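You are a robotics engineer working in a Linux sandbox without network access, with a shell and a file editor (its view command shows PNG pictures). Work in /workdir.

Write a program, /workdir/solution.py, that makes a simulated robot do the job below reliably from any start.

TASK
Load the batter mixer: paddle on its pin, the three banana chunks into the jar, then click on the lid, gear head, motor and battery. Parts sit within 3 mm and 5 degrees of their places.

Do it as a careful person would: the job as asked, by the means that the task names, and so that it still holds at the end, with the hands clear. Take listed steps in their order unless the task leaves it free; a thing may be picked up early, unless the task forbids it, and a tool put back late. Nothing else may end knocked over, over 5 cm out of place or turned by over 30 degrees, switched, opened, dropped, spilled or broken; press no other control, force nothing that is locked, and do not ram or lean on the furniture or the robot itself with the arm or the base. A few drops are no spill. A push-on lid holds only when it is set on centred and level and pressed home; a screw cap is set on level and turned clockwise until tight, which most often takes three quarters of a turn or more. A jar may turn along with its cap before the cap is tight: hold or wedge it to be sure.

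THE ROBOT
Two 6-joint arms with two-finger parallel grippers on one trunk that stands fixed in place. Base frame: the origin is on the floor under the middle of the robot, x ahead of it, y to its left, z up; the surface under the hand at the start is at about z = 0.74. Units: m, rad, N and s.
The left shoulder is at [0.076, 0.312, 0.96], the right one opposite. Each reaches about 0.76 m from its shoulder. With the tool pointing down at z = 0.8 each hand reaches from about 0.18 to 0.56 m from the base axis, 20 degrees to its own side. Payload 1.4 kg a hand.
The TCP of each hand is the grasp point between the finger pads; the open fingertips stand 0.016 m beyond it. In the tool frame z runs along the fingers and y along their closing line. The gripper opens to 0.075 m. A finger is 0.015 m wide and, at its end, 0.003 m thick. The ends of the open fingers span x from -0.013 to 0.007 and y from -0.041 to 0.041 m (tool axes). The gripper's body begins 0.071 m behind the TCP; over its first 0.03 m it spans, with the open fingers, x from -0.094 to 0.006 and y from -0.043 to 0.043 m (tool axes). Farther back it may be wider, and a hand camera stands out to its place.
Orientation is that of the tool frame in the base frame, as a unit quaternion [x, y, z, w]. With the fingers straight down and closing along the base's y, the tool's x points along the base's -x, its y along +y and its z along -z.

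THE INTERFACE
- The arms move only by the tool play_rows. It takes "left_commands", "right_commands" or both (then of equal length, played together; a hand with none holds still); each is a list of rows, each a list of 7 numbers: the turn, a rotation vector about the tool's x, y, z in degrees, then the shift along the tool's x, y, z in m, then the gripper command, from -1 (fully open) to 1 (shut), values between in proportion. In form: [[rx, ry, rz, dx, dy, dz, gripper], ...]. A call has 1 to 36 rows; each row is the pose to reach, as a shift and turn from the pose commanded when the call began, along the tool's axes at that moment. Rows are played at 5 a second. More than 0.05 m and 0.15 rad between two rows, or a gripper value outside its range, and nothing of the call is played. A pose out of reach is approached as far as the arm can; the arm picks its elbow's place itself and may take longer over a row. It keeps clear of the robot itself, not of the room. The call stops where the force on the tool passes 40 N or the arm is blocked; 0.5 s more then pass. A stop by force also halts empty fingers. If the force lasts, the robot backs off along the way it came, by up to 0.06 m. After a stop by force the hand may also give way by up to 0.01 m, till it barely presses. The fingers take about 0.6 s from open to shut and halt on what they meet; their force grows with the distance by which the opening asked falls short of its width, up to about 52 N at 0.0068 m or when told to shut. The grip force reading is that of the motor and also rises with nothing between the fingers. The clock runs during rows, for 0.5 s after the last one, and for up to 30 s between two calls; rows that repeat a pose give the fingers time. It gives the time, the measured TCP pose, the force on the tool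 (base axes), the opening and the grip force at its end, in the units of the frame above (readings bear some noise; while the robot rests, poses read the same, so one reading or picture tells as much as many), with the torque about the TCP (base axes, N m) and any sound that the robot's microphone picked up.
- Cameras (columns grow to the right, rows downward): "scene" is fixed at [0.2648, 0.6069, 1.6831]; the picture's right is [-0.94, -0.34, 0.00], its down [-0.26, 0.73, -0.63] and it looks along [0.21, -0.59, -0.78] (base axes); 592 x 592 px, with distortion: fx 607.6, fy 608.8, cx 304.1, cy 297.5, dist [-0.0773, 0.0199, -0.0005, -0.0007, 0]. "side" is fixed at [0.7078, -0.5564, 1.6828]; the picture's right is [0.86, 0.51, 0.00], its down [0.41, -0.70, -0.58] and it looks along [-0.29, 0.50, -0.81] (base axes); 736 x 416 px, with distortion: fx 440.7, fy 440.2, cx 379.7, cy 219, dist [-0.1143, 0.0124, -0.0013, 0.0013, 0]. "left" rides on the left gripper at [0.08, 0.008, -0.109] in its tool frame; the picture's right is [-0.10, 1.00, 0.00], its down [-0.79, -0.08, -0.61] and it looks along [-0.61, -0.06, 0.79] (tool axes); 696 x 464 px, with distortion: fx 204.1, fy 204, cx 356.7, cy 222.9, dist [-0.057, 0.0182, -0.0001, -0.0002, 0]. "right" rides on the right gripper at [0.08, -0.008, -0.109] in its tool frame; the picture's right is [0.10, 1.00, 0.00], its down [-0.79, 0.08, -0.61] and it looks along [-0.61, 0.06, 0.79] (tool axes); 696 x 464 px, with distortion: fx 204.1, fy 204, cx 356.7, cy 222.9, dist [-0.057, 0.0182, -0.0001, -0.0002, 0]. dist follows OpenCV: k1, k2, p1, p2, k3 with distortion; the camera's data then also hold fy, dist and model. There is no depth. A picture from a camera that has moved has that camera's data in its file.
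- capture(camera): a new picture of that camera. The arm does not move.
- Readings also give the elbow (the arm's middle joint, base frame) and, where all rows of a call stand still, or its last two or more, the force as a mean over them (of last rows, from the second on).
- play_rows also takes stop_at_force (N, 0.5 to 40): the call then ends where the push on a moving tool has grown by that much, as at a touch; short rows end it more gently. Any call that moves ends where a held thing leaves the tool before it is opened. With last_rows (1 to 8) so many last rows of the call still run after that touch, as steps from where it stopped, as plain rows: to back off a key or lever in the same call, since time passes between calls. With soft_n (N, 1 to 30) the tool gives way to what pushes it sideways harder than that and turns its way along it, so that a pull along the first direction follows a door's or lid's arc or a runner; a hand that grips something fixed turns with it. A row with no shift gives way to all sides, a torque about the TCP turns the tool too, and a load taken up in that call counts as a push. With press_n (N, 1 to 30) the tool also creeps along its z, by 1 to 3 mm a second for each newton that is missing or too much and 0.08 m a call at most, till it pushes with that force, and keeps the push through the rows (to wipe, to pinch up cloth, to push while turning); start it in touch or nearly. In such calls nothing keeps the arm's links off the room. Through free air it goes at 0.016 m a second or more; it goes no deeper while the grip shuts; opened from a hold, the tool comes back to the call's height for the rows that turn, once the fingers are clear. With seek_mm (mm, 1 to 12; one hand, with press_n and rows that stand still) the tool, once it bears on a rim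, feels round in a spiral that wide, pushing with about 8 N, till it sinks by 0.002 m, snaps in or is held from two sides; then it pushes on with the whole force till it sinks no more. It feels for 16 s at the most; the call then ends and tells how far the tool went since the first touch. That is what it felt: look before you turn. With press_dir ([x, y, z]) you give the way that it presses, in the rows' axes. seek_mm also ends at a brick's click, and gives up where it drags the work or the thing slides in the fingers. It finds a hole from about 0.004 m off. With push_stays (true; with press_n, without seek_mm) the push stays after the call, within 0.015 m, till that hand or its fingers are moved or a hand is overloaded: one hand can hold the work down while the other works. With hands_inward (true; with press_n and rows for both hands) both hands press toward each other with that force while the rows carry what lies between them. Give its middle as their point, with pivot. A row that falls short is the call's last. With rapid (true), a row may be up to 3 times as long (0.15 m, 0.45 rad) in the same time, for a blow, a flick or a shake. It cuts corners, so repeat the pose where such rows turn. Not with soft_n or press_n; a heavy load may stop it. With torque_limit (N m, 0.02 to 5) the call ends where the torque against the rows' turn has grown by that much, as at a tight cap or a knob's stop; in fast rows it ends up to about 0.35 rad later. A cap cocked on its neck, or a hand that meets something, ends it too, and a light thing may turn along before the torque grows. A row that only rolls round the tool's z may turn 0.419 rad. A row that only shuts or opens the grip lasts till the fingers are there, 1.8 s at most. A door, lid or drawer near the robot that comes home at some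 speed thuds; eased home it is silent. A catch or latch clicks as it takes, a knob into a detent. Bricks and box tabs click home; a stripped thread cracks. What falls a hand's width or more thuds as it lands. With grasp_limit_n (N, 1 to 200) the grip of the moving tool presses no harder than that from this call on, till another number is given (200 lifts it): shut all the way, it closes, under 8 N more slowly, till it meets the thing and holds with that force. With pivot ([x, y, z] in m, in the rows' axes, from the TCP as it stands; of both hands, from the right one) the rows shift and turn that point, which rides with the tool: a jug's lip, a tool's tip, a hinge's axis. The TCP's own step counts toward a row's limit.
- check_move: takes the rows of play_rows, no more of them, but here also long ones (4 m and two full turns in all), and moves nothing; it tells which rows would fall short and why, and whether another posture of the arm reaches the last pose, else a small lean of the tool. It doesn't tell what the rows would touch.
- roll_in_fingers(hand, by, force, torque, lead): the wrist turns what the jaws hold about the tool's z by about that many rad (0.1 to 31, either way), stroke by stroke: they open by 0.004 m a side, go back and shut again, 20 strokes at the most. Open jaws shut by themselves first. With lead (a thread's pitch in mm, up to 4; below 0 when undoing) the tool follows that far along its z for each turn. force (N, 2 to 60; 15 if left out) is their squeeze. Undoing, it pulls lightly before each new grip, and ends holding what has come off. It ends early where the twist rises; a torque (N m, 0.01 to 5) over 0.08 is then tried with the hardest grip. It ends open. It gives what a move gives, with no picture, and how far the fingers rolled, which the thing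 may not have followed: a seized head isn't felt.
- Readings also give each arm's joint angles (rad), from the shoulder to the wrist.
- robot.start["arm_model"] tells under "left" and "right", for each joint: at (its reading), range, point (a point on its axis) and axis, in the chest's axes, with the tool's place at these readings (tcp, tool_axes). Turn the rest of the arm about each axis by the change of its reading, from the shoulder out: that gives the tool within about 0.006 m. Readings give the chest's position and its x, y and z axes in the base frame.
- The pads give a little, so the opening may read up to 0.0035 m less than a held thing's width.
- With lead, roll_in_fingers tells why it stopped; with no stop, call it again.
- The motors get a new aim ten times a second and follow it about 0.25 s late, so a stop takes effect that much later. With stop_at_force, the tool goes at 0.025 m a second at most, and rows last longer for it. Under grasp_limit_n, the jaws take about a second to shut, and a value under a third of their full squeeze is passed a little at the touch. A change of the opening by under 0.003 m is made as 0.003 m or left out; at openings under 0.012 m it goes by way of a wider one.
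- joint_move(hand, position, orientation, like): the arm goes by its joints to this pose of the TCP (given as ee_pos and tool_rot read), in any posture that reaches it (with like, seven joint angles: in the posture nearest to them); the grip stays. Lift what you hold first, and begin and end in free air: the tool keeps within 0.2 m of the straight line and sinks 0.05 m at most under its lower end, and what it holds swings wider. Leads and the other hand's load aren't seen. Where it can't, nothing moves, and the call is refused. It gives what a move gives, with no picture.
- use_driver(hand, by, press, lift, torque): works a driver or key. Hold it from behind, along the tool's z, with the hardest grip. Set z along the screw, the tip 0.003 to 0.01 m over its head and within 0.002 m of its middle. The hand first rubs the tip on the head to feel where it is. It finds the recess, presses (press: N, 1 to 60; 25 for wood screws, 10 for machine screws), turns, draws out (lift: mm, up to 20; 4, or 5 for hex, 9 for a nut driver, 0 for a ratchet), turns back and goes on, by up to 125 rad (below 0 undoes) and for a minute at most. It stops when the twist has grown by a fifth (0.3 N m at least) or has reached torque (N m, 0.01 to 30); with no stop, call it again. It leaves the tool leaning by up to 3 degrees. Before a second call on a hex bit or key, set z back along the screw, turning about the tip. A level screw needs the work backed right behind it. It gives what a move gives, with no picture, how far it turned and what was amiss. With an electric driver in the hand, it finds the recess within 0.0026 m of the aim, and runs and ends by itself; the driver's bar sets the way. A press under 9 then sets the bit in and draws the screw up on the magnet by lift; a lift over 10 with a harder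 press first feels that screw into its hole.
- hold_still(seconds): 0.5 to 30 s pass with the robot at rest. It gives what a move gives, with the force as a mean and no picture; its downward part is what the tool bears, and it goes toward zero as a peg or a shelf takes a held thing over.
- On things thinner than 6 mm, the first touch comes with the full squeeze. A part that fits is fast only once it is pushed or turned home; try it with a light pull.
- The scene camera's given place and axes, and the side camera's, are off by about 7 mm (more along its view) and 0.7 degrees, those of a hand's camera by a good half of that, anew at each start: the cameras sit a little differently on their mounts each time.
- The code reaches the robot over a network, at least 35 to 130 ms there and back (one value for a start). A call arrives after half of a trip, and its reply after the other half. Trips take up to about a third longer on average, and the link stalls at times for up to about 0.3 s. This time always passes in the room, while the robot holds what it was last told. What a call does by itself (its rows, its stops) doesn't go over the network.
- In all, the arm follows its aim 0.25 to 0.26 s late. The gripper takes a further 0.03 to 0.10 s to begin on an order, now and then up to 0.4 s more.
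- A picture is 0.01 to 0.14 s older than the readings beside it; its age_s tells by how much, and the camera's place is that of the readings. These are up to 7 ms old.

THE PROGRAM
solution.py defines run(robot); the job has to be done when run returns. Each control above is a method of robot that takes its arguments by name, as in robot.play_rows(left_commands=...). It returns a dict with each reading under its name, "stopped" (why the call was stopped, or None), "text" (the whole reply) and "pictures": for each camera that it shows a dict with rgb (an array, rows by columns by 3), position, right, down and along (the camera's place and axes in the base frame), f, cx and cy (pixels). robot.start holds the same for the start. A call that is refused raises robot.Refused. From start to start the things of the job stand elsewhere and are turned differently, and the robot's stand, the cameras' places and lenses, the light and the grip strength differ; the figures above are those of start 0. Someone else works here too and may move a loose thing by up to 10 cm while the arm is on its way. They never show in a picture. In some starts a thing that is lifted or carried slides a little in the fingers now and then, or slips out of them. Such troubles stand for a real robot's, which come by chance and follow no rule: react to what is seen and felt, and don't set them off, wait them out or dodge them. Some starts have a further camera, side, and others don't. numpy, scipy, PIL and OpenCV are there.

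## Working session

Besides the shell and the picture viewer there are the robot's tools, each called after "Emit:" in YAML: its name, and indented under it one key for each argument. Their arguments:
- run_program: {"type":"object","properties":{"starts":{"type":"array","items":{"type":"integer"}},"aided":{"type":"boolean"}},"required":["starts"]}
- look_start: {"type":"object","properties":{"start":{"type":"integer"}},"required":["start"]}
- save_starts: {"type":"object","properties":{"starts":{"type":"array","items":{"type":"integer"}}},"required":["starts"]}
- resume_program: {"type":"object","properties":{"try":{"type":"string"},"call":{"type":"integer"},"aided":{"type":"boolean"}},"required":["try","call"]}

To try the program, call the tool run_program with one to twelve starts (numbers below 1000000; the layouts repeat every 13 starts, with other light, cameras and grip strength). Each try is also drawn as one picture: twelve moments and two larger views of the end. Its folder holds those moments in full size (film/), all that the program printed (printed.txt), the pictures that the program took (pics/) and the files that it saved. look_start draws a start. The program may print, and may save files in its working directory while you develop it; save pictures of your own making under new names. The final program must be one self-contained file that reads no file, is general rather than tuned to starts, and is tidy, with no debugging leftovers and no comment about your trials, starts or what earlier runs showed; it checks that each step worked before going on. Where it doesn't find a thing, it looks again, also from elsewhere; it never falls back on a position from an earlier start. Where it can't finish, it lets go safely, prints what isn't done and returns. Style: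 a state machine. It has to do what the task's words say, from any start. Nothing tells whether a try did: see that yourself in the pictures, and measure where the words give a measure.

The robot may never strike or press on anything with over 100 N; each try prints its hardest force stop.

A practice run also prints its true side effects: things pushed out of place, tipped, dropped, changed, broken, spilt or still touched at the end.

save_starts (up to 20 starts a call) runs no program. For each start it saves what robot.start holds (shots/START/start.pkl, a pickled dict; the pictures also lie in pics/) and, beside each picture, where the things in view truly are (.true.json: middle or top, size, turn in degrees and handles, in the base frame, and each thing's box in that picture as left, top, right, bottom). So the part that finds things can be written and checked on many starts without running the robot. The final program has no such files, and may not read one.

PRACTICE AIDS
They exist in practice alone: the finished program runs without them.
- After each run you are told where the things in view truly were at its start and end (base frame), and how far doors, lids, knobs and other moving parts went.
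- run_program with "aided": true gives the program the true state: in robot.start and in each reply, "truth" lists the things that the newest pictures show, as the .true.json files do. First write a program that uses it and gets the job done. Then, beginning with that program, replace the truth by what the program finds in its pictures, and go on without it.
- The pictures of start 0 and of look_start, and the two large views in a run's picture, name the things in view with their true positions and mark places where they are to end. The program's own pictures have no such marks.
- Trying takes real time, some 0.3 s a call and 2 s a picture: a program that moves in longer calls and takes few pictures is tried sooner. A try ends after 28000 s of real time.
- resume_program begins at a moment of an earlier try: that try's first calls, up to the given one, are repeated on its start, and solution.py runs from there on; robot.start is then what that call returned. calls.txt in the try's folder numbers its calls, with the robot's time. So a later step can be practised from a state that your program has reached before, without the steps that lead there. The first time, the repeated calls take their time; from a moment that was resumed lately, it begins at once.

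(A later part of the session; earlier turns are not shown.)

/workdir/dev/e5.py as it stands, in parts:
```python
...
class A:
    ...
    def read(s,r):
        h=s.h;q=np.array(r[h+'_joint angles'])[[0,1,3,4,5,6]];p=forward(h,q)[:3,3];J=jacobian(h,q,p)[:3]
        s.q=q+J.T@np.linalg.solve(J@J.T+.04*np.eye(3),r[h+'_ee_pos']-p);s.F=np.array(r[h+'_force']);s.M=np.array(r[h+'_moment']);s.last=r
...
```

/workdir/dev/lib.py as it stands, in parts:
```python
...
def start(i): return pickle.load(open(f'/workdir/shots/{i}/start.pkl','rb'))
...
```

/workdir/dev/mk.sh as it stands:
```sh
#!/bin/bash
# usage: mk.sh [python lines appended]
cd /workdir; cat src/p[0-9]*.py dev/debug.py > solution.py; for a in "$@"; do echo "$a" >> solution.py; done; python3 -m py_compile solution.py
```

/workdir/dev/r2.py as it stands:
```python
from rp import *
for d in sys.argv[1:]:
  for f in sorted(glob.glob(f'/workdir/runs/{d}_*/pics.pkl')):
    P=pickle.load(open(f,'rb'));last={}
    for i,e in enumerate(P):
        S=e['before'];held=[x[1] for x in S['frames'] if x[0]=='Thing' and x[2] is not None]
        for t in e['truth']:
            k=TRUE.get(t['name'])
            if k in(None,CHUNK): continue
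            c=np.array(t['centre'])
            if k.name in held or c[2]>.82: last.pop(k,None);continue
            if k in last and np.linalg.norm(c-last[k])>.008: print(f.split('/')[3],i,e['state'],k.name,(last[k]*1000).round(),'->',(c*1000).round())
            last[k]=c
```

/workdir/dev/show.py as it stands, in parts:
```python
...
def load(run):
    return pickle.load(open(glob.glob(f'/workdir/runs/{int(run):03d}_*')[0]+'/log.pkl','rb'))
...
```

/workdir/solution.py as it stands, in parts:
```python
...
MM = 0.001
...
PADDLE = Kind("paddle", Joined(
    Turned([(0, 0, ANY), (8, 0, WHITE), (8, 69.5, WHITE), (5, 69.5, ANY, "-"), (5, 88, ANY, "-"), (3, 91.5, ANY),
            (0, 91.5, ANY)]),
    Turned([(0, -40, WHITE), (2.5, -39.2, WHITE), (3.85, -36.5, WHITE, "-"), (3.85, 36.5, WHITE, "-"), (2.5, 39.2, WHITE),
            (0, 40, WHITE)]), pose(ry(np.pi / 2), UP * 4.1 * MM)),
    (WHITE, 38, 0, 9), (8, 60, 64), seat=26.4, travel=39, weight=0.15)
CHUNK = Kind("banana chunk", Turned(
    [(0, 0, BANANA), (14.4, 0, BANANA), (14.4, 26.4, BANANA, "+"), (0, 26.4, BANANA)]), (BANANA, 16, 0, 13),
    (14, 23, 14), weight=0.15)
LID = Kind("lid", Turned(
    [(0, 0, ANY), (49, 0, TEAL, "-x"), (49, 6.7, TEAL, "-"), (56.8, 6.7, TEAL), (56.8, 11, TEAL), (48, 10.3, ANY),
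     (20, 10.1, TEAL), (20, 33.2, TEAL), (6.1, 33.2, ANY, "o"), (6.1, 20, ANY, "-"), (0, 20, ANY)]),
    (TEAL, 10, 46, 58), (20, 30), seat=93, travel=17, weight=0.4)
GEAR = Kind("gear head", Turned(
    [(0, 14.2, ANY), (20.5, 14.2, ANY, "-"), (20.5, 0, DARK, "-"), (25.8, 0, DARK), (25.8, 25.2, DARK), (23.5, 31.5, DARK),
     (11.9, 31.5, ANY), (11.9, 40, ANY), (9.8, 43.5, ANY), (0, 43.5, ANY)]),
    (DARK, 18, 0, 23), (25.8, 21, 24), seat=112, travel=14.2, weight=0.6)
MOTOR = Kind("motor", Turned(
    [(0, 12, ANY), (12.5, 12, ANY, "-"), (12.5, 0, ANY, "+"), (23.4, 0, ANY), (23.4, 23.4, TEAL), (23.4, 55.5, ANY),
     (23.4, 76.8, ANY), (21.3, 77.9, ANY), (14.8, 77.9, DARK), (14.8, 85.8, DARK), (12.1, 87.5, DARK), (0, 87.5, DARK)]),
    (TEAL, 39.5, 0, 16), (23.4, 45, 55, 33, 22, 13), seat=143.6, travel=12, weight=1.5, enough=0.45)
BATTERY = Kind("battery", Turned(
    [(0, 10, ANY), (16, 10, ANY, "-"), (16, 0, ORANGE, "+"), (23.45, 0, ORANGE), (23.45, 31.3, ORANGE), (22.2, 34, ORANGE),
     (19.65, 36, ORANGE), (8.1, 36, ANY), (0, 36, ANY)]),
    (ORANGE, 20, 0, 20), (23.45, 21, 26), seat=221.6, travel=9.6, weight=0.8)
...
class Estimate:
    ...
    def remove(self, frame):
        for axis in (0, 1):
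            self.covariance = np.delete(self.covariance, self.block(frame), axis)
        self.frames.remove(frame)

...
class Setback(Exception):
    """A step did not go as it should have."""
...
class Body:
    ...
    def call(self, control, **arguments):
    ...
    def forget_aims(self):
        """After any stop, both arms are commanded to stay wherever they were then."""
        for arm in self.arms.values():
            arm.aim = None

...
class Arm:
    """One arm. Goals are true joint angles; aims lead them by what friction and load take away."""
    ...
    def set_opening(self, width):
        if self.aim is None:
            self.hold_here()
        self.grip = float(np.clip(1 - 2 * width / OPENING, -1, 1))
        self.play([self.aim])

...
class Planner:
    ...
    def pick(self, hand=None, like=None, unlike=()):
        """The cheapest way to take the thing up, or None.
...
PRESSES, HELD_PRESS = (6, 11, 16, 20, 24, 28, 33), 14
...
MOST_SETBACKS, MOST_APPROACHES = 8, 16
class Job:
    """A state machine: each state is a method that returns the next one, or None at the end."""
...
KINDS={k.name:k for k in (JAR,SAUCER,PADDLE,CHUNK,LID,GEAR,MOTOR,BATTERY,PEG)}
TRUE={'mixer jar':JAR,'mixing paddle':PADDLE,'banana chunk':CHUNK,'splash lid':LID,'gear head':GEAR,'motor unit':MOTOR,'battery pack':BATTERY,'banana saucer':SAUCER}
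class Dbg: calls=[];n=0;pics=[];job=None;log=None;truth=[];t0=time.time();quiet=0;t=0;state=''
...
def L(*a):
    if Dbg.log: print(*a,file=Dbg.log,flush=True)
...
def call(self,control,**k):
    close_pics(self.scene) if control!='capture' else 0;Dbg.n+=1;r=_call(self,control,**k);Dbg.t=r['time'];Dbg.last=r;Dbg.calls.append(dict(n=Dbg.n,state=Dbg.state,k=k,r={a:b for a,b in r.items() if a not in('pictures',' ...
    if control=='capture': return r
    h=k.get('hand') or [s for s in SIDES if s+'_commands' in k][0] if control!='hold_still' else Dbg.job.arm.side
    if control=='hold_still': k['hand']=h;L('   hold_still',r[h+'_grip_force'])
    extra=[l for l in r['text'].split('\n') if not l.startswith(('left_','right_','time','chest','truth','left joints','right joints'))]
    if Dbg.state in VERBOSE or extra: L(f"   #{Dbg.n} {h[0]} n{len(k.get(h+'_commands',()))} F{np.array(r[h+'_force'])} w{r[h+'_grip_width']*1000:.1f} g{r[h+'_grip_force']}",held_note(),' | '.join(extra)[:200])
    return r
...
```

```bash
cd /workdir && grep -H '!!' runs/0*/log.txt | cut -c1-170 | sed 's#runs/##; s#/log.txt:##'; echo; for s in regrip give_up recover; do echo $s $(grep -l "== $s" runs/0*/log.txt | sed 's#runs/##; s#/log.txt##'); done; echo; grep -H "hold q" runs/03[3-7]*/log.txt | awk '{s=$5; sub("mm","",s); d=$6; sub("deg","",d); if (s+0>4 || d+0>4) print}' | cut -c1-150; ls runs | cut -d_ -f1 | uniq -c | tail -14 | tr '\n' ' '
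```

```text
012_start0  !!  the paddle does not show between the fingers
013_start1  !!  the left arm stopped: stopped in row 3 (left hand): the arm was blocked; the commanded pose is now the measured one
015_start1  !!  the banana chunk has left the fingers
020_start1  !!  the left arm stopped: stopped in row 1 (left hand): the held thing left the tool; the commanded pose is now the measured one
029_start2  !!  the paddle did not go in
029_start2  !!  the paddle did not go in
029_start2  !!  the paddle did not go in
029_start2  !!  the paddle is not where it was
029_start2  !!  the paddle is not where it was
029_start2  !!  the paddle is not between the fingers
029_start2  !!  the paddle is not where it was
029_start2  !!  the paddle is not where it was
029_start2  !!  the paddle is not where it was
029_start3  !!  the left arm cannot reach along its way
029_start3  !!  the left arm cannot reach along its way
029_start3  !!  the left arm cannot reach along its way
029_start3  !!  the paddle is not where it was
029_start3  !!  the paddle is not where it was
029_start3  !!  no paddle in sight
029_start3  !!  the paddle is not where it was
029_start3  !!  the paddle is not where it was
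029_start3  !!  the paddle is not where it was
029_start4  !!  the paddle did not go in
029_start4  !!  the paddle does not sit in its place
029_start4  !!  the paddle is not where it was
029_start4  !!  the paddle is not where it was
029_start4  !!  the paddle is not where it was
029_start4  !!  no way to take up the paddle
029_start4  !!  no paddle in sight
029_start4  !!  the paddle is not where it was
029_start4  !!  the paddle is not where it was
030_start4  !!  the fingers missed the motor
030_start4  !!  the motor is not between the fingers
030_start4  !!  no way to take up the motor
030_start4  !!  the motor is not between the fingers
030_start4  !!  the left arm stopped in row 7 (left hand): the force on the tool passed its limit at 40 N (the readings are from after the stop); the comman
030_start4  !!  the fingers missed the motor
030_start4  !!  the fingers missed the motor
030_start4  !!  the motor is not between the fingers
030_start4  !!  the motor is not where it was
030_start4  !!  play_rows was refused: row 1 steps farther than a row can; nothing moved
030_start5  !!  the left arm stopped in row 2 (left hand): the arm was blocked (hand on something outside); the commanded pose is now the measured one
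030_start5  !!  the left arm stopped in row 7 (left hand): the force on the tool passed its limit at 40 N (the readings are from after the stop); the comman
030_start5  !!  the motor is not between the fingers
030_start5  !!  play_rows was refused: row 1 steps farther than a row can; nothing moved
030_start5  !!  play_rows was refused: row 1 steps farther than a row can; nothing moved
030_start5  !!  play_rows was refused: row 1 steps farther than a row can; nothing moved
030_start5  !!  play_rows was refused: row 1 steps farther than a row can; nothing moved
030_start5  !!  play_rows was refused: row 1 steps farther than a row can; nothing moved
030_start5  !!  play_rows was refused: row 1 steps farther than a row can; nothing moved
030_start5  !!  play_rows was refused: row 1 steps farther than a row can; nothing moved
030_start6  !!  the banana chunk is not between the fingers
030_start6  !!  no way to take up the motor
030_start6  !!  no way to take up the motor
030_start6  !!  no way to take up the motor
030_start6  !!  no way to take up the motor
030_start6  !!  no way to take up the motor
030_start6  !!  no way to take up the motor
030_start6  !!  no way to take up the motor
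030_start6  !!  no way to take up the motor
030_start6  !!  no way to take up the motor
033_start0  !!  no way to take up the banana chunk
033_start0  !!  no way to take up the banana chunk
033_start0  !!  no way to take up the banana chunk
033_start0  !!  no way to take up the banana chunk
033_start0  !!  no way to take up the banana chunk
033_start0  !!  no way to take up the banana chunk
033_start0  !!  no way to take up the banana chunk
033_start0  !!  no way to take up the banana chunk
033_start0  !!  no way to take up the banana chunk
033_start10  !!  the jar is not where it was
033_start10  !!  the jar is not where it was
033_start10  !!  the jar is not where it was
033_start10  !!  the battery is not where it was
033_start10  !!  the battery is not where it was
033_start10  !!  no battery in sight
033_start10  !!  no battery in sight
033_start10  !!  the battery is not where it was
033_start10  !!  the battery is not where it was
033_start4  !!  the battery did not go in
033_start5  !!  the banana chunk is not between the fingers
033_start5  !!  the right arm stopped in row 6 (right hand): the held thing left the tool; the commanded pose is now the measured one
034_start16  !!  the banana chunk is not between the fingers
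034_start20  !!  the right arm stopped in row 6 (right hand): the held thing left the tool; the commanded pose is now the measured one
034_start21  !!  the paddle is not between the fingers
034_start21  !!  the paddle is not between the fingers
034_start21  !!  the paddle is not where it was
034_start21  !!  the paddle is not where it was
034_start21  !!  the paddle is not where it was
034_start21  !!  the paddle is not where it was
034_start21  !!  the paddle is not where it was
034_start21  !!  the paddle is not where it was
034_start21  !!  the paddle is not where it was
034_start23  !!  the banana chunk is not between the fingers
034_start24  !!  the left arm stopped in row 1 (left hand): the held thing left the tool; the commanded pose is now the measured one
034_start24  !!  the banana chunk is not where it was
034_start24  !!  the banana chunk is not between the fingers
034_start25  !!  the lid is not between the fingers
034_start25  !!  the motor is not between the fingers
037_start201  !!  the right arm stopped in row 6 (right hand): the held thing left the tool; the commanded pose is now the measured one
037_start203  !!  the banana chunk is not between the fingers
037_start206  !!  the right arm stopped in row 9 (right hand): the held thing left the tool; the commanded pose is now the measured one

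regrip 034_start32
give_up 012_start0 013_start1 015_start1 020_start1 025_start1 029_start2 029_start3 029_start4 030_start4 030_start5 030_start6 033_start0 033_start10 034_start21
recover 012_start0 013_start1 015_start1 020_start1 025_start1 029_start2 029_start3 029_start4 030_start4 030_start5 030_start6 033_start0 033_start10 033_start4 033_start5 034_start16 034_start20 034_start21 034_start23 034_start24 034_start25 037_start201 037_start203 037_start206

runs/033_start4/log.txt:     hold q0.55 slid 3.2mm 4.6deg w50.3 off [-0.4  -1.12 20.72] tilt 5.3
runs/033_start4/log.txt:     hold q0.69 slid 6.1mm 0.8deg w46.1 off [-6.5   4.67 22.11] tilt 3.2
runs/033_start5/log.txt:     hold q0.83 slid 6.6mm 1.6deg w26.3 
runs/034_start15/log.txt:     hold q0.58 slid 1.3mm 4.6deg w50.9 off [ 2.87  1.15 17.69] tilt 5.8
runs/034_start20/log.txt:     hold q0.70 slid 1.5mm 4.1deg w45.6 off [-0.78 -0.78 38.77] tilt 3.8
runs/034_start24/log.txt:     hold q0.52 slid 6.2mm 7.6deg w24.1 
runs/037_start201/log.txt:     hold q0.71 slid 5.0mm 1.9deg w38.3 off [-3.38 -2.62 24.85] tilt 0.5
runs/037_start201/log.txt:     hold q0.72 slid 4.7mm 2.1deg w38.3 off [-3.43 -2.52 24.89] tilt 0.6
runs/037_start201/log.txt:     hold q0.70 slid 1.4mm 5.7deg w50.4 off [-3.43  0.35 44.8 ] tilt 5.7
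runs/037_start203/log.txt:     hold q0.81 slid 4.3mm 0.5deg w25.7 
runs/037_start205/log.txt:     hold q0.46 slid 6.0mm 0.8deg w15.0 off [-3.53  2.42 43.16] tilt 2.6
runs/037_start207/log.txt:     hold q0.72 slid 1.3mm 6.6deg w27.4 
runs/037_start208/log.txt:     hold q0.68 slid 1.0mm 5.2deg w27.6 
      1 024       1 025       1 026       1 027       1 028       3 029       6 030       1 031       1 032       8 033      12 034       1 035       1 036      12 037 
```

```bash
cd /workdir && grep -B3 'left the tool' runs/033_start5/log.txt runs/034_start20/log.txt | grep '== ' ; grep -B12 -A25 '== regrip' runs/034_start32/log.txt | cut -c1-170 | head -50; cat > dev/faults.py <<'EOF'

# ======== practice faults
JARS={0:(.564,.035),1:(.54,.006),6:(.528,.062),7:(.546,.055),8:(.497,-.138),9:(.506,-.036),10:(.557,.056),11:(.582,-.118),12:(.54,.091)}
JARS.update(MORE_JARS)
PLAN={0:[('slip',PADDLE,6),('weak',LID)],1:[('slip',CHUNK,6),('slip',BATTERY,7)],2:[('slip',LID,6),('weak',GEAR),('slip2',MOTOR,6)],
      3:[('slip',PADDLE,9),('weak',BATTERY)],4:[('slip',CHUNK,10),('slip',LID,10)],5:[('quit',GEAR)],6:[('slip',BATTERY,6)],
      7:[('slip',CHUNK,8),('slip',GEAR,8)],9:[('slip',LID,8),('weak',MOTOR)],10:[('slip',CHUNK,5),('slip',CHUNK,7)],11:[('slip',PADDLE,5)],12:[('slip',PADDLE,7)]}
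class F: todo=[];rows=None
def take(what,kind):
    for f in F.todo:
        if f[0]==what and f[1] is kind: F.todo.remove(f);L('  FAULT',what,kind.name);return f
_carry,_press,_aim,_play,_run=Job.carry,Job.press,Job.aim,Arm.play,run
def carry(self):
    f=take('slip',self.thing.kind) or (not self.pick.staged and take('slip2',self.thing.kind));F.rows=f[2] if f else None
    return _carry(self)
def play(self,aims):
    if F.rows is None or not self.weight: return _play(self,aims)
    n,F.rows,g=F.rows,None,self.grip
    _play(self,list(aims)[:n]);self.set_opening(self.width+12*MM);self.body.call('hold_still',seconds=1);self.grip=g;_play(self,[self.aim]);self.body.forget_aims()
    raise Setback('practice slip')
def press(self):
    global PRESSES
    keep=PRESSES
    if take('weak',self.thing.kind): PRESSES=(2,)
    try: return _press(self)
    finally: PRESSES=keep
def aim(self):
    if take('quit',self.thing.kind): self.setbacks=MOST_SETBACKS;raise Setback('practice quit')
    return _aim(self)
Job.carry,Job.press,Job.aim,Arm.play=carry,press,aim,play
def run(robot):
    c=[t['centre'] for t in robot.start['truth'] if t['name']=='mixer jar'][0]
    lay=min(JARS,key=lambda l:np.hypot(JARS[l][0]-c[0],JARS[l][1]-c[1]));F.todo=list(PLAN.get(lay,[]));F.rows=None;print('layout',lay,[(f[0],f[1].name) for f in F.todo]);_run(robot)
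EOF
python3 - <<'EOF'
import pickle
LY=pickle.load(open('/workdir/dev/lays.pkl','rb'))
J={L:tuple([t['centre'] for t in LY[L] if t['name']=='mixer jar'][0][:2]) for L in range(13)}
print(J)
s=open('/workdir/dev/faults.py').read().replace('MORE_JARS',repr(J));open('/workdir/dev/faults.py','w').write(s)
EOF
dev/mk.sh && cat dev/faults.py >> solution.py && python3 -m py_compile solution.py
```

```text
runs/033_start5/log.txt-== carry banana chunk #70 t=96 real=184
runs/033_start5/log.txt-== drop banana chunk #70 t=96 real=184
runs/033_start5/log.txt-== carry battery #366 t=511 real=986
runs/034_start20/log.txt-== carry battery #405 t=551 real=1045
   #156 r n6 F[-2.  -2.8 16.2] w38.0 g51.0 off [-5.19  0.1   0.47] tilt 2.2 
   #157 r n7 F[-1.5 -1.9 16.6] w38.0 g50.9 off [-5.06  0.33 -0.08] tilt 2.7 
   #158 r n9 F[-3.3 -6.1 16. ] w38.0 g50.5 off [-4.97  0.21 -0.95] tilt 3.3 
   #159 r n11 F[-1.  -2.8 16.2] w38.0 g51.6 off [-4.67  0.08 -1.73] tilt 3.7 
   #160 r n13 F[-0.4 -1.8 17.2] w38.0 g51.1 off [-4.69  0.16 -1.72] tilt 3.7 
   #161 r n7 F[ 0.6 -1.3  2.2] w38.0 g50.8 off [-0.35  3.19  5.39] tilt 2.5 
  pic51 #162 right TRUE d[0. 4.] foot95 tilt3 jar[0.528, 0.062, 0.804]
  pic52 #163 left TRUE d[0. 4.] foot95 tilt3 jar[0.528, 0.062, 0.804]
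     hold q0.70 slid 2.1mm 1.1deg w38.0 off [-0.97  3.45  3.34] tilt 3.4
     jar ok 0.42 e[-0.5  5.2  8.1] tl1/0 
     jar ok 0.50 e[-0.5  5.6  8.1] tl1/0 
     lid ok 0.85  off [0.62 2.05 5.21] tilt 3.8
== regrip lid #163 t=247 real=498
   #164 r n1 F[ 1.2 -0.2  0.6] w60.0 g0.1  
  pic53 #165 right TRUE d[0. 0.] foot94 tilt0 jar[0.528, 0.063, 0.804]
  pic54 #166 left TRUE d[0. 0.] foot94 tilt0 jar[0.528, 0.063, 0.804]
     jar ok 0.33 e[0.2 4.7 8.1] tl1/0 
     jar ok 0.51 e[-0.1  4.6  8.1] tl1/0 
     lid ok 0.69 e[ 0.5  3.7 -1.2] tl1/0 
     lid ok 0.87 e[ 0.5  3.7 -1.3] tl1/0 
   #167 r n5 F[-6.6 -6.  -0.8] w60.0 g0.2  
     settle 0 calls [ 0.3  0.5 -0.9] lag [ 0.4  1.3 -1.1  0.9  0.5 -0.7]
   #168 r n1 F[-5.  -6.1  0.2] w38.0 g50.8  
  pic55 #169 right TRUE d[0. 0.] foot94 tilt0 jar[0.528, 0.063, 0.804]
  pic56 #170 left TRUE d[0. 0.] foot94 tilt0 jar[0.528, 0.063, 0.804]
     hold q0.72 slid 0.2mm 1.3deg w38.0 off [ 0.6  -1.46  0.91] tilt 1.2
     jar ok 0.39 e[-0.3  4.6  8.1] tl1/0 
     jar ok 0.56 e[0.  4.8 8.1] tl1/0 
     lid ok 0.90  off [ 0.66 -1.52  1.  ] tilt 1.0
== insert lid #170 t=253 real=514
   #171 r n2 F[-3.8 -2.5  1.4] w38.0 g52.0 off [ 1.05 -2.17  0.59] tilt 1.1 
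   #172 r n2 F[-1.5 -0.2  2.5] w38.0 g50.5 off [ 0.76 -2.19  0.67] tilt 1.1 
  pic57 #173 right TRUE d[0. 0.] foot94 tilt0 jar[0.528, 0.063, 0.804]
  pic58 #174 left TRUE d[0. 0.] foot94 tilt0 jar[0.528, 0.063, 0.804]
     hold q0.72 slid 0.5mm 0.5deg w38.0 off [ 0.92 -2.09  0.79] tilt 1.2
     jar ok 0.38 e[0.1 4.2 8.1] tl1/0 
     jar ok 0.57 e[0.1 4.7 8.1] tl1/0 
     lid ok 0.90  off [ 0.83 -1.37  0.94] tilt 1.1
{0: (0.564, 0.035), 1: (0.54, 0.006), 2: (0.567, -0.097), 3: (0.505, 0.12), 4: (0.566, -0.007), 5: (0.52, 0.028), 6: (0.528, 0.062), 7: (0.546, 0.055), 8: (0.497, -0.138), 9: (0.506, -0.036), 10: (0.557, 0.056), 11: (0.582, -0.118), 12: (0.54, 0.091)}
```

Emit:
run_program:
  starts: [260,261,262,263,264,265,266,267,279,269,270,271]
  aided: true

```text
start 260: the program ran to its end; ended at 111 s after 50 calls; force stops 0; side effects: none; picture: runs/038_start260/film.png
truly, at the start (base frame, m): mixer jar middle [0.564, 0.035, 0.804], turned 48.0 degrees; mixing paddle middle [0.529, 0.207, 0.8], turned -15.0 degrees; banana chunk middle [0.528, 0.363, 0.772], turned -90.0 degrees; banana chunk middle [0.524, 0.304, 0.772], turned -40.0 degrees; banana chunk middle [0.578, 0.33, 0.772], turned 10.0 degrees; splash lid middle [0.508, -0.277, 0.771], turned -90.0 degrees; gear head middle [0.497, -0.394, 0.776], turned -120.0 degrees; motor unit middle [0.679, -0.1, 0.777], turned 9.0 degrees; battery pack middle [0.504, -0.121, 0.772], turned -42.0 degrees; mixer board middle [0.561, 0.007, 0.762], turned -90.0 degrees; banana saucer middle [0.544, 0.332, 0.76], turned -90.0 degrees
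truly, at the end (base frame, m): mixer jar middle [0.564, 0.035, 0.804], turned 48.0 degrees; mixing paddle middle [0.603, 0.186, 0.762], turned -27.0 degrees; banana chunk middle [0.528, 0.363, 0.772], turned -90.0 degrees; banana chunk middle [0.524, 0.304, 0.772], turned -40.0 degrees; banana chunk middle [0.578, 0.33, 0.772], turned 10.0 degrees; splash lid middle [0.508, -0.277, 0.771], turned -90.0 degrees; gear head middle [0.497, -0.394, 0.776], turned -120.0 degrees; motor unit middle [0.679, -0.096, 0.777], turned 98.0 degrees; battery pack middle [0.504, -0.121, 0.772], turned -42.0 degrees; banana saucer middle [0.544, 0.332, 0.76], turned -90.0 degrees; mixer board middle [0.561, 0.007, 0.762], turned -90.0 degrees
layout 0 [('slip', 'paddle'), ('weak', 'lid')]
Setback: practice slip
Setback: no way to take up the paddle
Setback: no way to take up the paddle
Setback: no way to take up the paddle
Setback: no way to take up the paddle
Setback: no way to take up the paddle
Setback: no way to take up the paddle
Setback: no way to take up the paddle
Setback: no way to take up the paddle
Not done: paddle, banana chunk, banana chunk, banana chunk, lid, gear head, motor, battery
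left to do 8 calls 50 real 224

start 261: the program ran to its end; ended at 657 s after 440 calls; force stops 0; side effects: none; picture: runs/038_start261/film.png
truly, at the start (base frame, m): mixer jar middle [0.54, 0.006, 0.804], turned 0.0 degrees; mixing paddle middle [0.492, 0.187, 0.8], turned -16.0 degrees; banana chunk middle [0.494, 0.343, 0.772], turned -91.0 degrees; banana chunk middle [0.488, 0.285, 0.772], turned -41.0 degrees; banana chunk middle [0.543, 0.309, 0.772], turned 9.0 degrees; splash lid middle [0.46, -0.296, 0.771], turned -91.0 degrees; gear head middle [0.49, -0.434, 0.776], turned 25.0 degrees; motor unit middle [0.592, -0.184, 0.777], turned 142.0 degrees; battery pack middle [0.591, -0.367, 0.772], turned 159.0 degrees; banana saucer middle [0.509, 0.312, 0.76], turned -91.0 degrees
truly, at the end (base frame, m): mixer jar middle [0.541, 0.006, 0.804], turned 0.0 degrees; mixing paddle middle [0.54, 0.005, 0.827], turned -36.0 degrees; banana chunk middle [0.54, 0.032, 0.794], turned -58.0 degrees; banana chunk middle [0.566, 0.01, 0.798], turned 148.0 degrees; banana chunk middle [0.528, -0.025, 0.793], turned -57.0 degrees; splash lid middle [0.541, 0.006, 0.864], turned -60.0 degrees; gear head middle [0.541, 0.006, 0.888], turned 76.0 degrees; motor unit middle [0.541, 0.006, 0.942], turned 13.0 degrees; battery pack middle [0.541, 0.006, 0.994], turned -159.0 degrees; banana saucer middle [0.509, 0.312, 0.76], turned -91.0 degrees; mixer board middle [0.519, -0.013, 0.762], turned -91.0 degrees
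layout 1 [('slip', 'banana chunk'), ('slip', 'battery')]
Setback: practice slip
Setback: practice slip
The mixer is loaded and put together.
left to do 0 calls 440 real 1211

start 262: the program ran to its end; ended at 735 s after 528 calls; force stops 0; side effects: none; picture: runs/038_start262/film.png
truly, at the start (base frame, m): mixer jar middle [0.567, -0.097, 0.804], turned 83.0 degrees; mixing paddle middle [0.494, 0.166, 0.8], turned -14.0 degrees; banana chunk middle [0.491, 0.322, 0.772], turned -89.0 degrees; banana chunk middle [0.487, 0.263, 0.772], turned -39.0 degrees; banana chunk middle [0.541, 0.289, 0.772], turned 11.0 degrees; splash lid middle [0.591, -0.313, 0.771], turned -175.0 degrees; gear head middle [0.448, -0.267, 0.776], turned 14.0 degrees; motor unit middle [0.574, 0.101, 0.777], turned 130.0 degrees; battery pack middle [0.57, -0.439, 0.772], turned -109.0 degrees; banana saucer middle [0.507, 0.292, 0.76], turned -89.0 degrees
truly, at the end (base frame, m): mixer jar middle [0.567, -0.096, 0.804], turned 83.0 degrees; mixing paddle middle [0.567, -0.097, 0.827], turned -45.0 degrees; banana chunk middle [0.549, -0.082, 0.802], turned -131.0 degrees; banana chunk middle [0.567, -0.128, 0.793], turned -115.0 degrees; banana chunk middle [0.6, -0.1, 0.798], turned 101.0 degrees; splash lid middle [0.567, -0.096, 0.864], turned -138.0 degrees; gear head middle [0.567, -0.096, 0.888], turned 24.0 degrees; motor unit middle [0.567, -0.096, 0.942], turned -133.0 degrees; battery pack middle [0.567, -0.096, 0.994], turned -71.0 degrees; banana saucer middle [0.507, 0.292, 0.76], turned -89.0 degrees; mixer board middle [0.529, -0.033, 0.762], turned -89.0 degrees
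layout 2 [('slip', 'lid'), ('weak', 'gear head'), ('slip2', 'motor')]
Setback: the lid is not between the fingers
Setback: practice slip
Setback: practice slip
The mixer is loaded and put together.
left to do 0 calls 528 real 1281

start 263: the program ran to its end; ended at 568 s after 386 calls; force stops 0; side effects: none; picture: runs/038_start263/film.png
truly, at the start (base frame, m): mixer jar middle [0.505, 0.12, 0.804], turned -42.0 degrees; mixing paddle middle [0.486, 0.298, 0.8], turned -14.0 degrees; banana chunk middle [0.484, 0.454, 0.772], turned -89.0 degrees; banana chunk middle [0.48, 0.395, 0.772], turned -39.0 degrees; banana chunk middle [0.533, 0.421, 0.772], turned 11.0 degrees; splash lid middle [0.467, -0.186, 0.771], turned -89.0 degrees; gear head middle [0.586, -0.147, 0.776], turned 66.0 degrees; motor unit middle [0.532, -0.067, 0.777], turned -89.0 degrees; battery pack middle [0.581, -0.345, 0.767], turned 107.0 degrees; banana saucer middle [0.499, 0.423, 0.76], turned -89.0 degrees
truly, at the end (base frame, m): mixer jar middle [0.504, 0.116, 0.804], turned -40.0 degrees; mixing paddle middle [0.504, 0.115, 0.827], turned -94.0 degrees; banana chunk middle [0.532, 0.101, 0.793], turned -110.0 degrees; banana chunk middle [0.476, 0.13, 0.793], turned -18.0 degrees; banana chunk middle [0.524, 0.133, 0.798], turned 86.0 degrees; splash lid middle [0.504, 0.116, 0.864], turned -69.0 degrees; gear head middle [0.504, 0.116, 0.888], turned 64.0 degrees; motor unit middle [0.504, 0.116, 0.942], turned -129.0 degrees; battery pack middle [0.504, 0.116, 0.995], turned -161.0 degrees; banana saucer middle [0.499, 0.424, 0.76], turned -89.0 degrees; mixer board middle [0.519, 0.099, 0.762], turned -89.0 degrees
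layout 3 [('slip', 'paddle'), ('weak', 'battery')]
Setback: practice slip
Setback: the paddle has left the fingers
Setback: the fingers missed the paddle
The mixer is loaded and put together.
left to do 0 calls 386 real 1131

start 264: the program ran to its end; ended at 743 s after 530 calls; force stops 0; side effects: none; picture: runs/038_start264/film.png
truly, at the start (base frame, m): mixer jar middle [0.566, -0.007, 0.804], turned -28.0 degrees; mixing paddle middle [0.487, 0.202, 0.8], turned -15.0 degrees; banana chunk middle [0.487, 0.358, 0.772], turned -90.0 degrees; banana chunk middle [0.482, 0.299, 0.772], turned -40.0 degrees; banana chunk middle [0.536, 0.324, 0.772], turned 10.0 degrees; splash lid middle [0.446, -0.173, 0.771], turned -13.0 degrees; gear head middle [0.443, -0.394, 0.776], turned -90.0 degrees; motor unit middle [0.623, -0.178, 0.777], turned 139.0 degrees; battery pack middle [0.61, -0.37, 0.772], turned -1.0 degrees; mixer board middle [0.518, 0.002, 0.762], turned -90.0 degrees; banana saucer middle [0.502, 0.327, 0.76], turned -90.0 degrees
truly, at the end (base frame, m): mixer jar middle [0.566, -0.006, 0.804], turned -27.0 degrees; mixing paddle middle [0.567, -0.006, 0.827], turned -10.0 degrees; banana chunk middle [0.58, -0.03, 0.794], turned -27.0 degrees; banana chunk middle [0.537, -0.016, 0.799], turned -126.0 degrees; banana chunk middle [0.548, 0.02, 0.794], turned 35.0 degrees; splash lid middle [0.566, -0.006, 0.864], turned 6.0 degrees; gear head middle [0.566, -0.006, 0.888], turned -48.0 degrees; motor unit middle [0.566, -0.006, 0.942], turned 74.0 degrees; battery pack middle [0.566, -0.006, 0.994], turned 41.0 degrees; banana saucer middle [0.502, 0.327, 0.76], turned -90.0 degrees; mixer board middle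 [0.518, 0.002, 0.762], turned -90.0 degrees
layout 4 [('slip', 'banana chunk'), ('slip', 'lid')]
Setback: practice slip
Setback: practice slip
The mixer is loaded and put together.
left to do 0 calls 530 real 1424

start 265: the program ran to its end; ended at 356 s after 253 calls; force stops 0; side effects: none; picture: runs/038_start265/film.png
truly, at the start (base frame, m): mixer jar middle [0.52, 0.028, 0.804], turned -35.0 degrees; mixing paddle middle [0.49, 0.2, 0.8], turned -15.0 degrees; banana chunk middle [0.49, 0.356, 0.772], turned -90.0 degrees; banana chunk middle [0.485, 0.297, 0.772], turned -40.0 degrees; banana chunk middle [0.539, 0.322, 0.772], turned 10.0 degrees; splash lid middle [0.531, -0.277, 0.771], turned -79.0 degrees; gear head middle [0.444, -0.447, 0.771], turned -136.0 degrees; motor unit middle [0.614, -0.125, 0.777], turned 159.0 degrees; battery pack middle [0.568, -0.386, 0.772], turned -177.0 degrees; mixer board middle [0.52, 0.0, 0.762], turned -90.0 degrees; banana saucer middle [0.505, 0.325, 0.76], turned -90.0 degrees
truly, at the end (base frame, m): mixer jar middle [0.52, 0.028, 0.804], turned -35.0 degrees; mixing paddle middle [0.52, 0.028, 0.827], turned -28.0 degrees; banana chunk middle [0.546, 0.032, 0.798], turned -97.0 degrees; banana chunk middle [0.503, 0.053, 0.799], turned -64.0 degrees; banana chunk middle [0.523, 0.004, 0.793], turned -65.0 degrees; splash lid middle [0.52, 0.028, 0.864], turned -39.0 degrees; gear head middle [0.484, -0.177, 0.776], turned -51.0 degrees; motor unit middle [0.614, -0.125, 0.778], turned 163.0 degrees; battery pack middle [0.568, -0.386, 0.772], turned -176.0 degrees; banana saucer middle [0.505, 0.325, 0.76], turned -90.0 degrees; mixer board middle [0.52, 0.0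, 0.762], turned -90.0 degrees
layout 5 [('quit', 'gear head')]
Setback: practice quit
Not done: gear head, motor, battery
left to do 3 calls 253 real 712

start 266: the program ran to its end; ended at 746 s after 555 calls; force stops 0; side effects: none; picture: runs/038_start266/film.png
truly, at the start (base frame, m): mixer jar middle [0.528, 0.062, 0.804], turned -162.0 degrees; mixing paddle middle [0.54, 0.25, 0.8], turned -15.0 degrees; banana chunk middle [0.54, 0.406, 0.772], turned -90.0 degrees; banana chunk middle [0.535, 0.347, 0.772], turned -40.0 degrees; banana chunk middle [0.589, 0.372, 0.772], turned 10.0 degrees; splash lid middle [0.571, -0.191, 0.771], turned -69.0 degrees; gear head middle [0.495, -0.346, 0.776], turned -90.0 degrees; motor unit middle [0.665, 0.045, 0.777], turned 9.0 degrees; battery pack middle [0.571, -0.351, 0.772], turned -1.0 degrees; banana saucer middle [0.555, 0.375, 0.76], turned -90.0 degrees
truly, at the end (base frame, m): mixer jar middle [0.504, 0.034, 0.804], turned -162.0 degrees; mixing paddle middle [0.504, 0.034, 0.827], turned -64.0 degrees; banana chunk middle [0.492, 0.01, 0.794], turned -179.0 degrees; banana chunk middle [0.528, 0.026, 0.798], turned -89.0 degrees; banana chunk middle [0.476, 0.038, 0.794], turned 33.0 degrees; splash lid middle [0.504, 0.034, 0.864], turned -38.0 degrees; gear head middle [0.504, 0.034, 0.888], turned -42.0 degrees; motor unit middle [0.504, 0.034, 0.942], turned -111.0 degrees; battery pack middle [0.504, 0.034, 0.994], turned 40.0 degrees; banana saucer middle [0.555, 0.375, 0.76], turned -90.0 degrees; mixer board middle [0.57, 0.05, 0.762], turned -90.0 degrees
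layout 6 [('slip', 'battery')]
Setback: practice slip
The mixer is loaded and put together.
left to do 0 calls 555 real 1414

start 267: the program ran to its end; ended at 762 s after 527 calls; force stops 0; side effects: none; picture: runs/038_start267/film.png
truly, at the start (base frame, m): mixer jar middle [0.546, 0.055, 0.804], turned 118.0 degrees; mixing paddle middle [0.48, 0.26, 0.8], turned -12.0 degrees; banana chunk middle [0.473, 0.415, 0.772], turned -87.0 degrees; banana chunk middle [0.471, 0.356, 0.772], turned -37.0 degrees; banana chunk middle [0.524, 0.384, 0.772], turned 13.0 degrees; splash lid middle [0.477, -0.225, 0.771], turned -87.0 degrees; gear head middle [0.494, -0.353, 0.776], turned -44.0 degrees; motor unit middle [0.589, -0.079, 0.777], turned 133.0 degrees; battery pack middle [0.611, -0.174, 0.772], turned -55.0 degrees; mixer board middle [0.519, 0.061, 0.762], turned -87.0 degrees; banana saucer middle [0.489, 0.385, 0.76], turned -87.0 degrees
truly, at the end (base frame, m): mixer jar middle [0.546, 0.056, 0.804], turned 119.0 degrees; mixing paddle middle [0.546, 0.055, 0.827], turned -36.0 degrees; banana chunk middle [0.529, 0.034, 0.794], turned 180.0 degrees; banana chunk middle [0.574, 0.059, 0.794], turned -25.0 degrees; banana chunk middle [0.539, 0.083, 0.794], turned -124.0 degrees; splash lid middle [0.546, 0.056, 0.864], turned -66.0 degrees; gear head middle [0.546, 0.056, 0.888], turned -9.0 degrees; motor unit middle [0.546, 0.056, 0.942], turned 158.0 degrees; battery pack middle [0.546, 0.056, 0.994], turned -35.0 degrees; banana saucer middle [0.49, 0.385, 0.76], turned -87.0 degrees; mixer board middle [0.519, 0.061, 0.762], turned -87.0 degrees
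layout 7 [('slip', 'banana chunk'), ('slip', 'gear head')]
Setback: practice slip
Setback: the right arm stopped in row 8 (right hand): the held thing left the tool; the commanded pose is now the measured one
Setback: the right arm cannot reach along its way
The mixer is loaded and put together.
left to do 0 calls 527 real 1379

start 279: the program ran to its end; ended at 715 s after 482 calls; force stops 0; side effects: none; picture: runs/038_start279/film.png
truly, at the start (base frame, m): mixer jar middle [0.528, 0.062, 0.804], turned -162.0 degrees; mixing paddle middle [0.54, 0.25, 0.8], turned -15.0 degrees; banana chunk middle [0.54, 0.406, 0.772], turned -90.0 degrees; banana chunk middle [0.535, 0.347, 0.772], turned -40.0 degrees; banana chunk middle [0.589, 0.372, 0.772], turned 10.0 degrees; splash lid middle [0.571, -0.191, 0.771], turned -69.0 degrees; gear head middle [0.495, -0.346, 0.776], turned -90.0 degrees; motor unit middle [0.665, 0.045, 0.777], turned 9.0 degrees; battery pack middle [0.571, -0.351, 0.772], turned -1.0 degrees; banana saucer middle [0.555, 0.375, 0.76], turned -90.0 degrees; mixer board middle [0.57, 0.05, 0.762], turned -90.0 degrees
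truly, at the end (base frame, m): mixer jar middle [0.5, 0.031, 0.804], turned -162.0 degrees; mixing paddle middle [0.499, 0.03, 0.827], turned -72.0 degrees; banana chunk middle [0.526, 0.01, 0.793], turned -176.0 degrees; banana chunk middle [0.521, 0.04, 0.794], turned -84.0 degrees; banana chunk middle [0.474, 0.036, 0.793], turned -13.0 degrees; splash lid middle [0.5, 0.031, 0.864], turned -38.0 degrees; gear head middle [0.5, 0.031, 0.888], turned -45.0 degrees; motor unit middle [0.5, 0.031, 0.942], turned -135.0 degrees; battery pack middle [0.5, 0.031, 0.994], turned 50.0 degrees; banana saucer middle [0.555, 0.375, 0.76], turned -90.0 degrees; mixer board middle [0.57, 0.05, 0.762], turned -90.0 degrees
layout 6 [('slip', 'battery')]
Setback: the right arm stopped in row 2 (right hand): the held thing left the tool; the commanded pose is now the measured one
Setback: practice slip
The mixer is loaded and put together.
left to do 0 calls 482 real 1318

start 269: the program ran to its end; ended at 649 s after 436 calls; force stops 0; side effects: none; picture: runs/038_start269/film.png
truly, at the start (base frame, m): mixer jar middle [0.506, -0.036, 0.804], turned -117.0 degrees; mixing paddle middle [0.485, 0.147, 0.8], turned -16.0 degrees; banana chunk middle [0.489, 0.303, 0.772], turned -91.0 degrees; banana chunk middle [0.483, 0.245, 0.772], turned -41.0 degrees; banana chunk middle [0.537, 0.268, 0.772], turned 9.0 degrees; splash lid middle [0.448, -0.336, 0.771], turned -91.0 degrees; gear head middle [0.607, -0.423, 0.776], turned -174.0 degrees; motor unit middle [0.502, -0.162, 0.777], turned -155.0 degrees; battery pack middle [0.565, -0.313, 0.772], turned -133.0 degrees; banana saucer middle [0.503, 0.272, 0.76], turned -91.0 degrees
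truly, at the end (base frame, m): mixer jar middle [0.506, -0.036, 0.804], turned -117.0 degrees; mixing paddle middle [0.505, -0.035, 0.827], turned -43.0 degrees; banana chunk middle [0.537, -0.038, 0.797], turned -153.0 degrees; banana chunk middle [0.499, -0.01, 0.799], turned -77.0 degrees; banana chunk middle [0.513, -0.067, 0.798], turned 127.0 degrees; splash lid middle [0.506, -0.036, 0.864], turned -28.0 degrees; gear head middle [0.506, -0.036, 0.888], turned -132.0 degrees; motor unit middle [0.506, -0.036, 0.942], turned 5.0 degrees; battery pack middle [0.506, -0.036, 0.994], turned -104.0 degrees; banana saucer middle [0.503, 0.272, 0.76], turned -91.0 degrees; mixer board middle [0.51, -0.053, 0.762], turned -91.0 degrees
layout 9 [('slip', 'lid'), ('weak', 'motor')]
Setback: practice slip
The mixer is loaded and put together.
left to do 0 calls 436 real 1182

start 270: the program ran to its end; ended at 1066 s after 678 calls; force stops 1, the hardest at 40 N; side effects: mixer pack on the floor; picture: runs/038_start270/film.png
truly, at the start (base frame, m): mixer jar middle [0.557, 0.056, 0.804], turned 25.0 degrees; mixing paddle middle [0.532, 0.197, 0.8], turned -17.0 degrees; banana chunk middle [0.537, 0.353, 0.772], turned -92.0 degrees; banana chunk middle [0.53, 0.294, 0.772], turned -42.0 degrees; banana chunk middle [0.585, 0.317, 0.772], turned 8.0 degrees; splash lid middle [0.507, -0.304, 0.771], turned 26.0 degrees; gear head middle [0.65, -0.362, 0.776], turned -29.0 degrees; motor unit middle [0.531, -0.16, 0.777], turned -166.0 degrees; battery pack middle [0.527, -0.473, 0.763], turned -54.0 degrees; mixer board middle [0.554, -0.004, 0.762], turned -92.0 degrees; banana saucer middle [0.551, 0.321, 0.76], turned -92.0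 degrees
truly, at the end (base frame, m): mixer jar middle [0.557, 0.057, 0.804], turned 24.0 degrees; mixing paddle middle [0.557, 0.056, 0.827], turned -15.0 degrees; banana chunk middle [0.583, 0.069, 0.794], turned -113.0 degrees; banana chunk middle [0.532, 0.077, 0.799], turned -2.0 degrees; banana chunk middle [0.531, 0.043, 0.793], turned 11.0 degrees; splash lid middle [0.557, 0.057, 0.864], turned 66.0 degrees; gear head middle [0.557, 0.057, 0.888], turned 2.0 degrees; motor unit middle [0.557, 0.057, 0.942], turned 138.0 degrees; battery pack middle [0.768, -1.075, 0.023], turned 108.0 degrees; banana saucer middle [0.551, 0.321, 0.76], turned -92.0 degrees; mixer board middle [0.554, -0.004, 0.762], turned -92.0 degrees
layout 10 [('slip', 'banana chunk'), ('slip', 'banana chunk')]
Setback: practice slip
Setback: practice slip
Setback: the battery is not between the fingers
Setback: the battery is not where it was
Setback: the battery is not where it was
Setback: the left arm stopped in row 24 (left hand): the force on the tool passed its limit at 40 N (the readings are from after the stop); the commanded pose is now the measured one
Setback: the battery is not where it was
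Setback: the battery is not where it was
Setback: no battery in sight
Setback: the battery is not where it was
Setback: the battery is not where it was
Not done: battery
left to do 1 calls 678 real 1588

start 271: the program ran to its end; ended at 884 s after 665 calls; force stops 0; side effects: none; picture: runs/038_start271/film.png
truly, at the start (base frame, m): mixer jar middle [0.582, -0.118, 0.804], turned -120.0 degrees; mixing paddle middle [0.484, 0.118, 0.8], turned -12.0 degrees; banana chunk middle [0.477, 0.274, 0.772], turned -87.0 degrees; banana chunk middle [0.474, 0.215, 0.772], turned -37.0 degrees; banana chunk middle [0.527, 0.243, 0.772], turned 13.0 degrees; splash lid middle [0.473, -0.284, 0.771], turned 92.0 degrees; gear head middle [0.578, -0.389, 0.776], turned -176.0 degrees; motor unit middle [0.574, -0.259, 0.777], turned -141.0 degrees; battery pack middle [0.467, -0.404, 0.772], turned 94.0 degrees; banana saucer middle [0.493, 0.244, 0.76], turned -87.0 degrees
truly, at the end (base frame, m): mixer jar middle [0.584, -0.118, 0.804], turned -120.0 degrees; mixing paddle middle [0.584, -0.118, 0.827], turned -150.0 degrees; banana chunk middle [0.562, -0.109, 0.793], turned -104.0 degrees; banana chunk middle [0.61, -0.137, 0.793], turned -58.0 degrees; banana chunk middle [0.579, -0.147, 0.794], turned 168.0 degrees; splash lid middle [0.584, -0.118, 0.864], turned 112.0 degrees; gear head middle [0.584, -0.118, 0.888], turned -135.0 degrees; motor unit middle [0.584, -0.118, 0.942], turned 151.0 degrees; battery pack middle [0.584, -0.118, 0.994], turned 124.0 degrees; banana saucer middle [0.493, 0.244, 0.76], turned -87.0 degrees; mixer board middle [0.523, -0.08, 0.762], turned -87.0 degrees
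layout 11 [('slip', 'paddle')]
Setback: practice slip
Setback: the paddle did not go in
The mixer is loaded and put together.
left to do 0 calls 665 real 1612
```

```bash
cd /workdir && sed -n '/== choose battery/,$p' runs/038_start270/log.txt | cut -c1-210 | head -150; cd dev; OMP_NUM_THREADS=1 python3 r2.py 038 | grep 270
```

```text
== choose battery #417 t=561 real=1038
== approach battery #417 t=561 real=1038
     pick right c1.3 th75 sk-0 h24 staged=False q[-30.4  63.1  63.3  43.3  66.3  62.6]
  pic103 #420 right 
     find battery 0.71 e[23.7 12.   0.7] tl91/92
     pick right c1.2 th75 sk-0 h24 staged=False q[-30.3  62.1  65.   42.3  66.7  62.9]
== grasp battery #420 t=567 real=1046
   #421 r n10 F[-0.6 -0.2  2.4] w67.0 g0.1  heard: thud, thud
     settle 1 calls [-0.  -0.2 -0.6] lag [0.5 0.  0.  0.5 0.7 0.1]
  pic104 #423 right 
     battery FAIL 0.06 e[-225.3  634.   740.7] tl91/92 
  !!  the battery is not between the fingers
== recover battery #423 t=572 real=1051
  pic105 #426 right 
  pic106 #427 left 
     jar ok 0.74 e[ 7.7 13.6 65.6] tl0/0 
     jar ok 0.73 e[ 7.1 14.  65.6] tl0/0 
     battery FAIL 0.04 e[-218.   613.9  740.7] tl91/92 
     find battery None
     find battery None
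     find battery None
  pic107 #428 left 
     jar ok 0.73 e[ 6.  12.6 65.6] tl0/0 
     find battery None
  pic108 #429 right 
     jar ok 0.51 e[ 5.6 12.2 65.6] tl0/0 
     find battery None
  pic109 #431 left 
     jar ok 0.72 e[ 5.6 12.2 65.5] tl0/0 
     find battery None
  pic110 #434 right 
     jar ok 0.70 e[ 5.7 12.1 65.5] tl0/0 
     find battery None
  pic111 #437 left 
     jar ok 0.71 e[ 5.5 12.2 65.5] tl0/0 
     find battery None
  pic112 #440 right 
     find battery 0.54 e[-464.4  411.9  740.4] tl89/92
== choose battery #440 t=601 real=1080
== approach battery #440 t=601 real=1080
     pick right c1.2 th75 sk-0 h21 staged=False q[-67.2  44.8  98.4  32.9  76.1 106.2]
  pic113 #443 right 
     find battery None
     find battery None
  !!  the battery is not where it was
== recover battery #443 t=610 real=1088
  pic114 #446 right 
  pic115 #447 left 
     jar ok 0.73 e[ 4.9 12.3 65.5] tl0/0 
     jar ok 0.72 e[ 4.7 12.4 65.5] tl0/0 
     find battery None
  pic116 #448 left 
     jar ok 0.71 e[ 4.7 12.4 65.5] tl0/0 
     find battery None
  pic117 #449 right 
     jar ok 0.69 e[ 4.6 12.4 65.5] tl0/0 
     find battery None
  pic118 #451 left 
     jar ok 0.72 e[ 4.7 12.4 65.5] tl0/0 
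     find battery None
  pic119 #454 right 
     jar ok 0.68 e[ 4.7 12.5 65.5] tl0/0 
     find battery None
  pic120 #457 left 
     jar ok 0.72 e[ 4.6 12.6 65.5] tl0/0 
     find battery None
  pic121 #460 right 
     find battery None
  pic122 #463 left 
     jar ok 0.73 e[ 4.3 12.6 65.5] tl0/0 
     find battery None
  pic123 #466 right 
     jar ok 0.70 e[ 4.2 12.9 65.5] tl0/0 
     find battery 0.59 e[-251.3 1235.   754.5] tl92/92
== choose battery #466 t=651 real=1132
== approach battery #466 t=651 real=1132
     pick right c2.0 th60 sk0 h26 staged=False q[  55.3   74.9   44.9   30.7  114.5 -109.7]
  pic124 #470 right 
     jar ok 0.69 e[ 4.6 13.5 65.5] tl0/0 
     find battery None
     find battery None
  !!  the battery is not where it was
== recover battery #470 t=663 real=1145
  pic125 #473 right 
  pic126 #474 left 
     jar ok 0.72 e[ 4.5 14.2 65.5] tl0/0 
     jar ok 0.73 e[ 4.5 14.2 65.5] tl0/0 
     find battery None
  pic127 #475 left 
     jar ok 0.72 e[ 4.5 14.2 65.5] tl0/0 
     find battery None
  pic128 #476 right 
     jar ok 0.61 e[ 4.5 14.2 65.5] tl0/0 
     find battery None
  pic129 #478 left 
     jar ok 0.73 e[ 4.5 14.2 65.5] tl0/0 
     find battery None
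  pic130 #481 right 
     jar ok 0.72 e[ 4.5 14.4 65.5] tl0/0 
     find battery None
  pic131 #484 left 
     jar ok 0.70 e[ 4.4 14.4 65.5] tl0/0 
     find battery None
  pic132 #487 right 
     find battery None
  pic133 #490 left 
     jar ok 0.73 e[ 4.3 14.5 65.5] tl0/0 
     find battery None
  pic134 #493 right 
     jar ok 0.71 e[ 4.2 14.5 65.5] tl0/0 
     find battery None
  pic135 #496 left 
     jar ok 0.81 e[ 4.2 14.6 65.5] tl0/0 
     find battery 0.54 e[-487.8 1648.1  740.5] tl90/92
     battery FAIL 0.45 e[-487.8 1648.1  740.5] tl90/92 
== choose battery #496 t=710 real=1196
== approach battery #496 t=710 real=1196
     pick left c1.1 th75 sk0 h21 staged=False q[-65.4  31.7 124.   20.7  75.2 104. ]
  pic136 #499 left 
     find battery 0.51 e[-483.7 1662.3  740.5] tl90/92
== approach battery #499 t=719 real=1205
     pick left c0.2 th75 sk-0 h21 staged=False q[-51.2  59.1  71.   65.1  90.9  -3.1]
   #501 l n24 F[-2.4 -3.5  4. ] w67.2 g0.2  stops so far: 1, the hardest at 40 N | stopped in row 24 (left hand): the force on the tool passed its limit at 40 N (the readings are from after the stop); the comma
  !!  the left arm stopped in row 24 (left hand): the force on the tool passed its limit at 40 N (the readings are from after the stop); the commanded pose is now the measured one
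== recover battery #501 t=727 real=1213
   #502 l n0 F[2.4 2.2 2.7] w67.2 g0.0  stops so far: 1, the hardest at 40 N
   #503 l n17 F[5.1 1.4 1.9] w67.2 g0.0  stops so far: 1, the hardest at 40 N
  pic137 #504 left 
  pic138 #505 right 
     jar ok 0.72 e[ 4.2 14.5 65.5] tl0/0 
     jar ok 0.73 e[ 4.3 14.6 65.5] tl0/0 
== choose battery #505 t=732 real=1218
== approach battery #505 t=732 real=1218
     pick left c1.2 th75 sk0 h21 staged=False q[-51.4  58.9  71.4  64.8  90.9  -3.2]
   #506 l n1 F[5.8 1.2 1.8] w67.2 g0.0  stops so far: 1, the hardest at 40 N
   #507 l n15 F[ 4.4 -8.7 11.9] w66.1 g0.1  stops so far: 1, the hardest at 40 N
  pic139 #508 left 
     find battery None
     find battery None
     battery FAIL 0.11 e[-485.  1662.4  740.5] tl90/92 
  !!  the battery is not where it was
== recover battery #508 t=737 real=1224
   #509 l n5 F[7.5 5.5 4.6] w67.0 g0.0  stops so far: 1, the hardest at 40 N
   #510 l n13 F[4.3 0.5 2.1] w67.2 g0.1  stops so far: 1, the hardest at 40 N
  pic140 #511 left 
  pic141 #512 right 
     jar ok 0.72 e[ 3.8 15.  65.4] tl0/0 
     jar ok 0.74 e[ 3.8 15.  65.4] tl0/0 
     find battery None
  pic142 #513 left 
038_start270 104 grasp battery [ 527. -473.  763.] -> [  776. -1095.    23.]
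038_start270 105 recover battery [  776. -1095.    23.] -> [  768. -1075.    23.]
```

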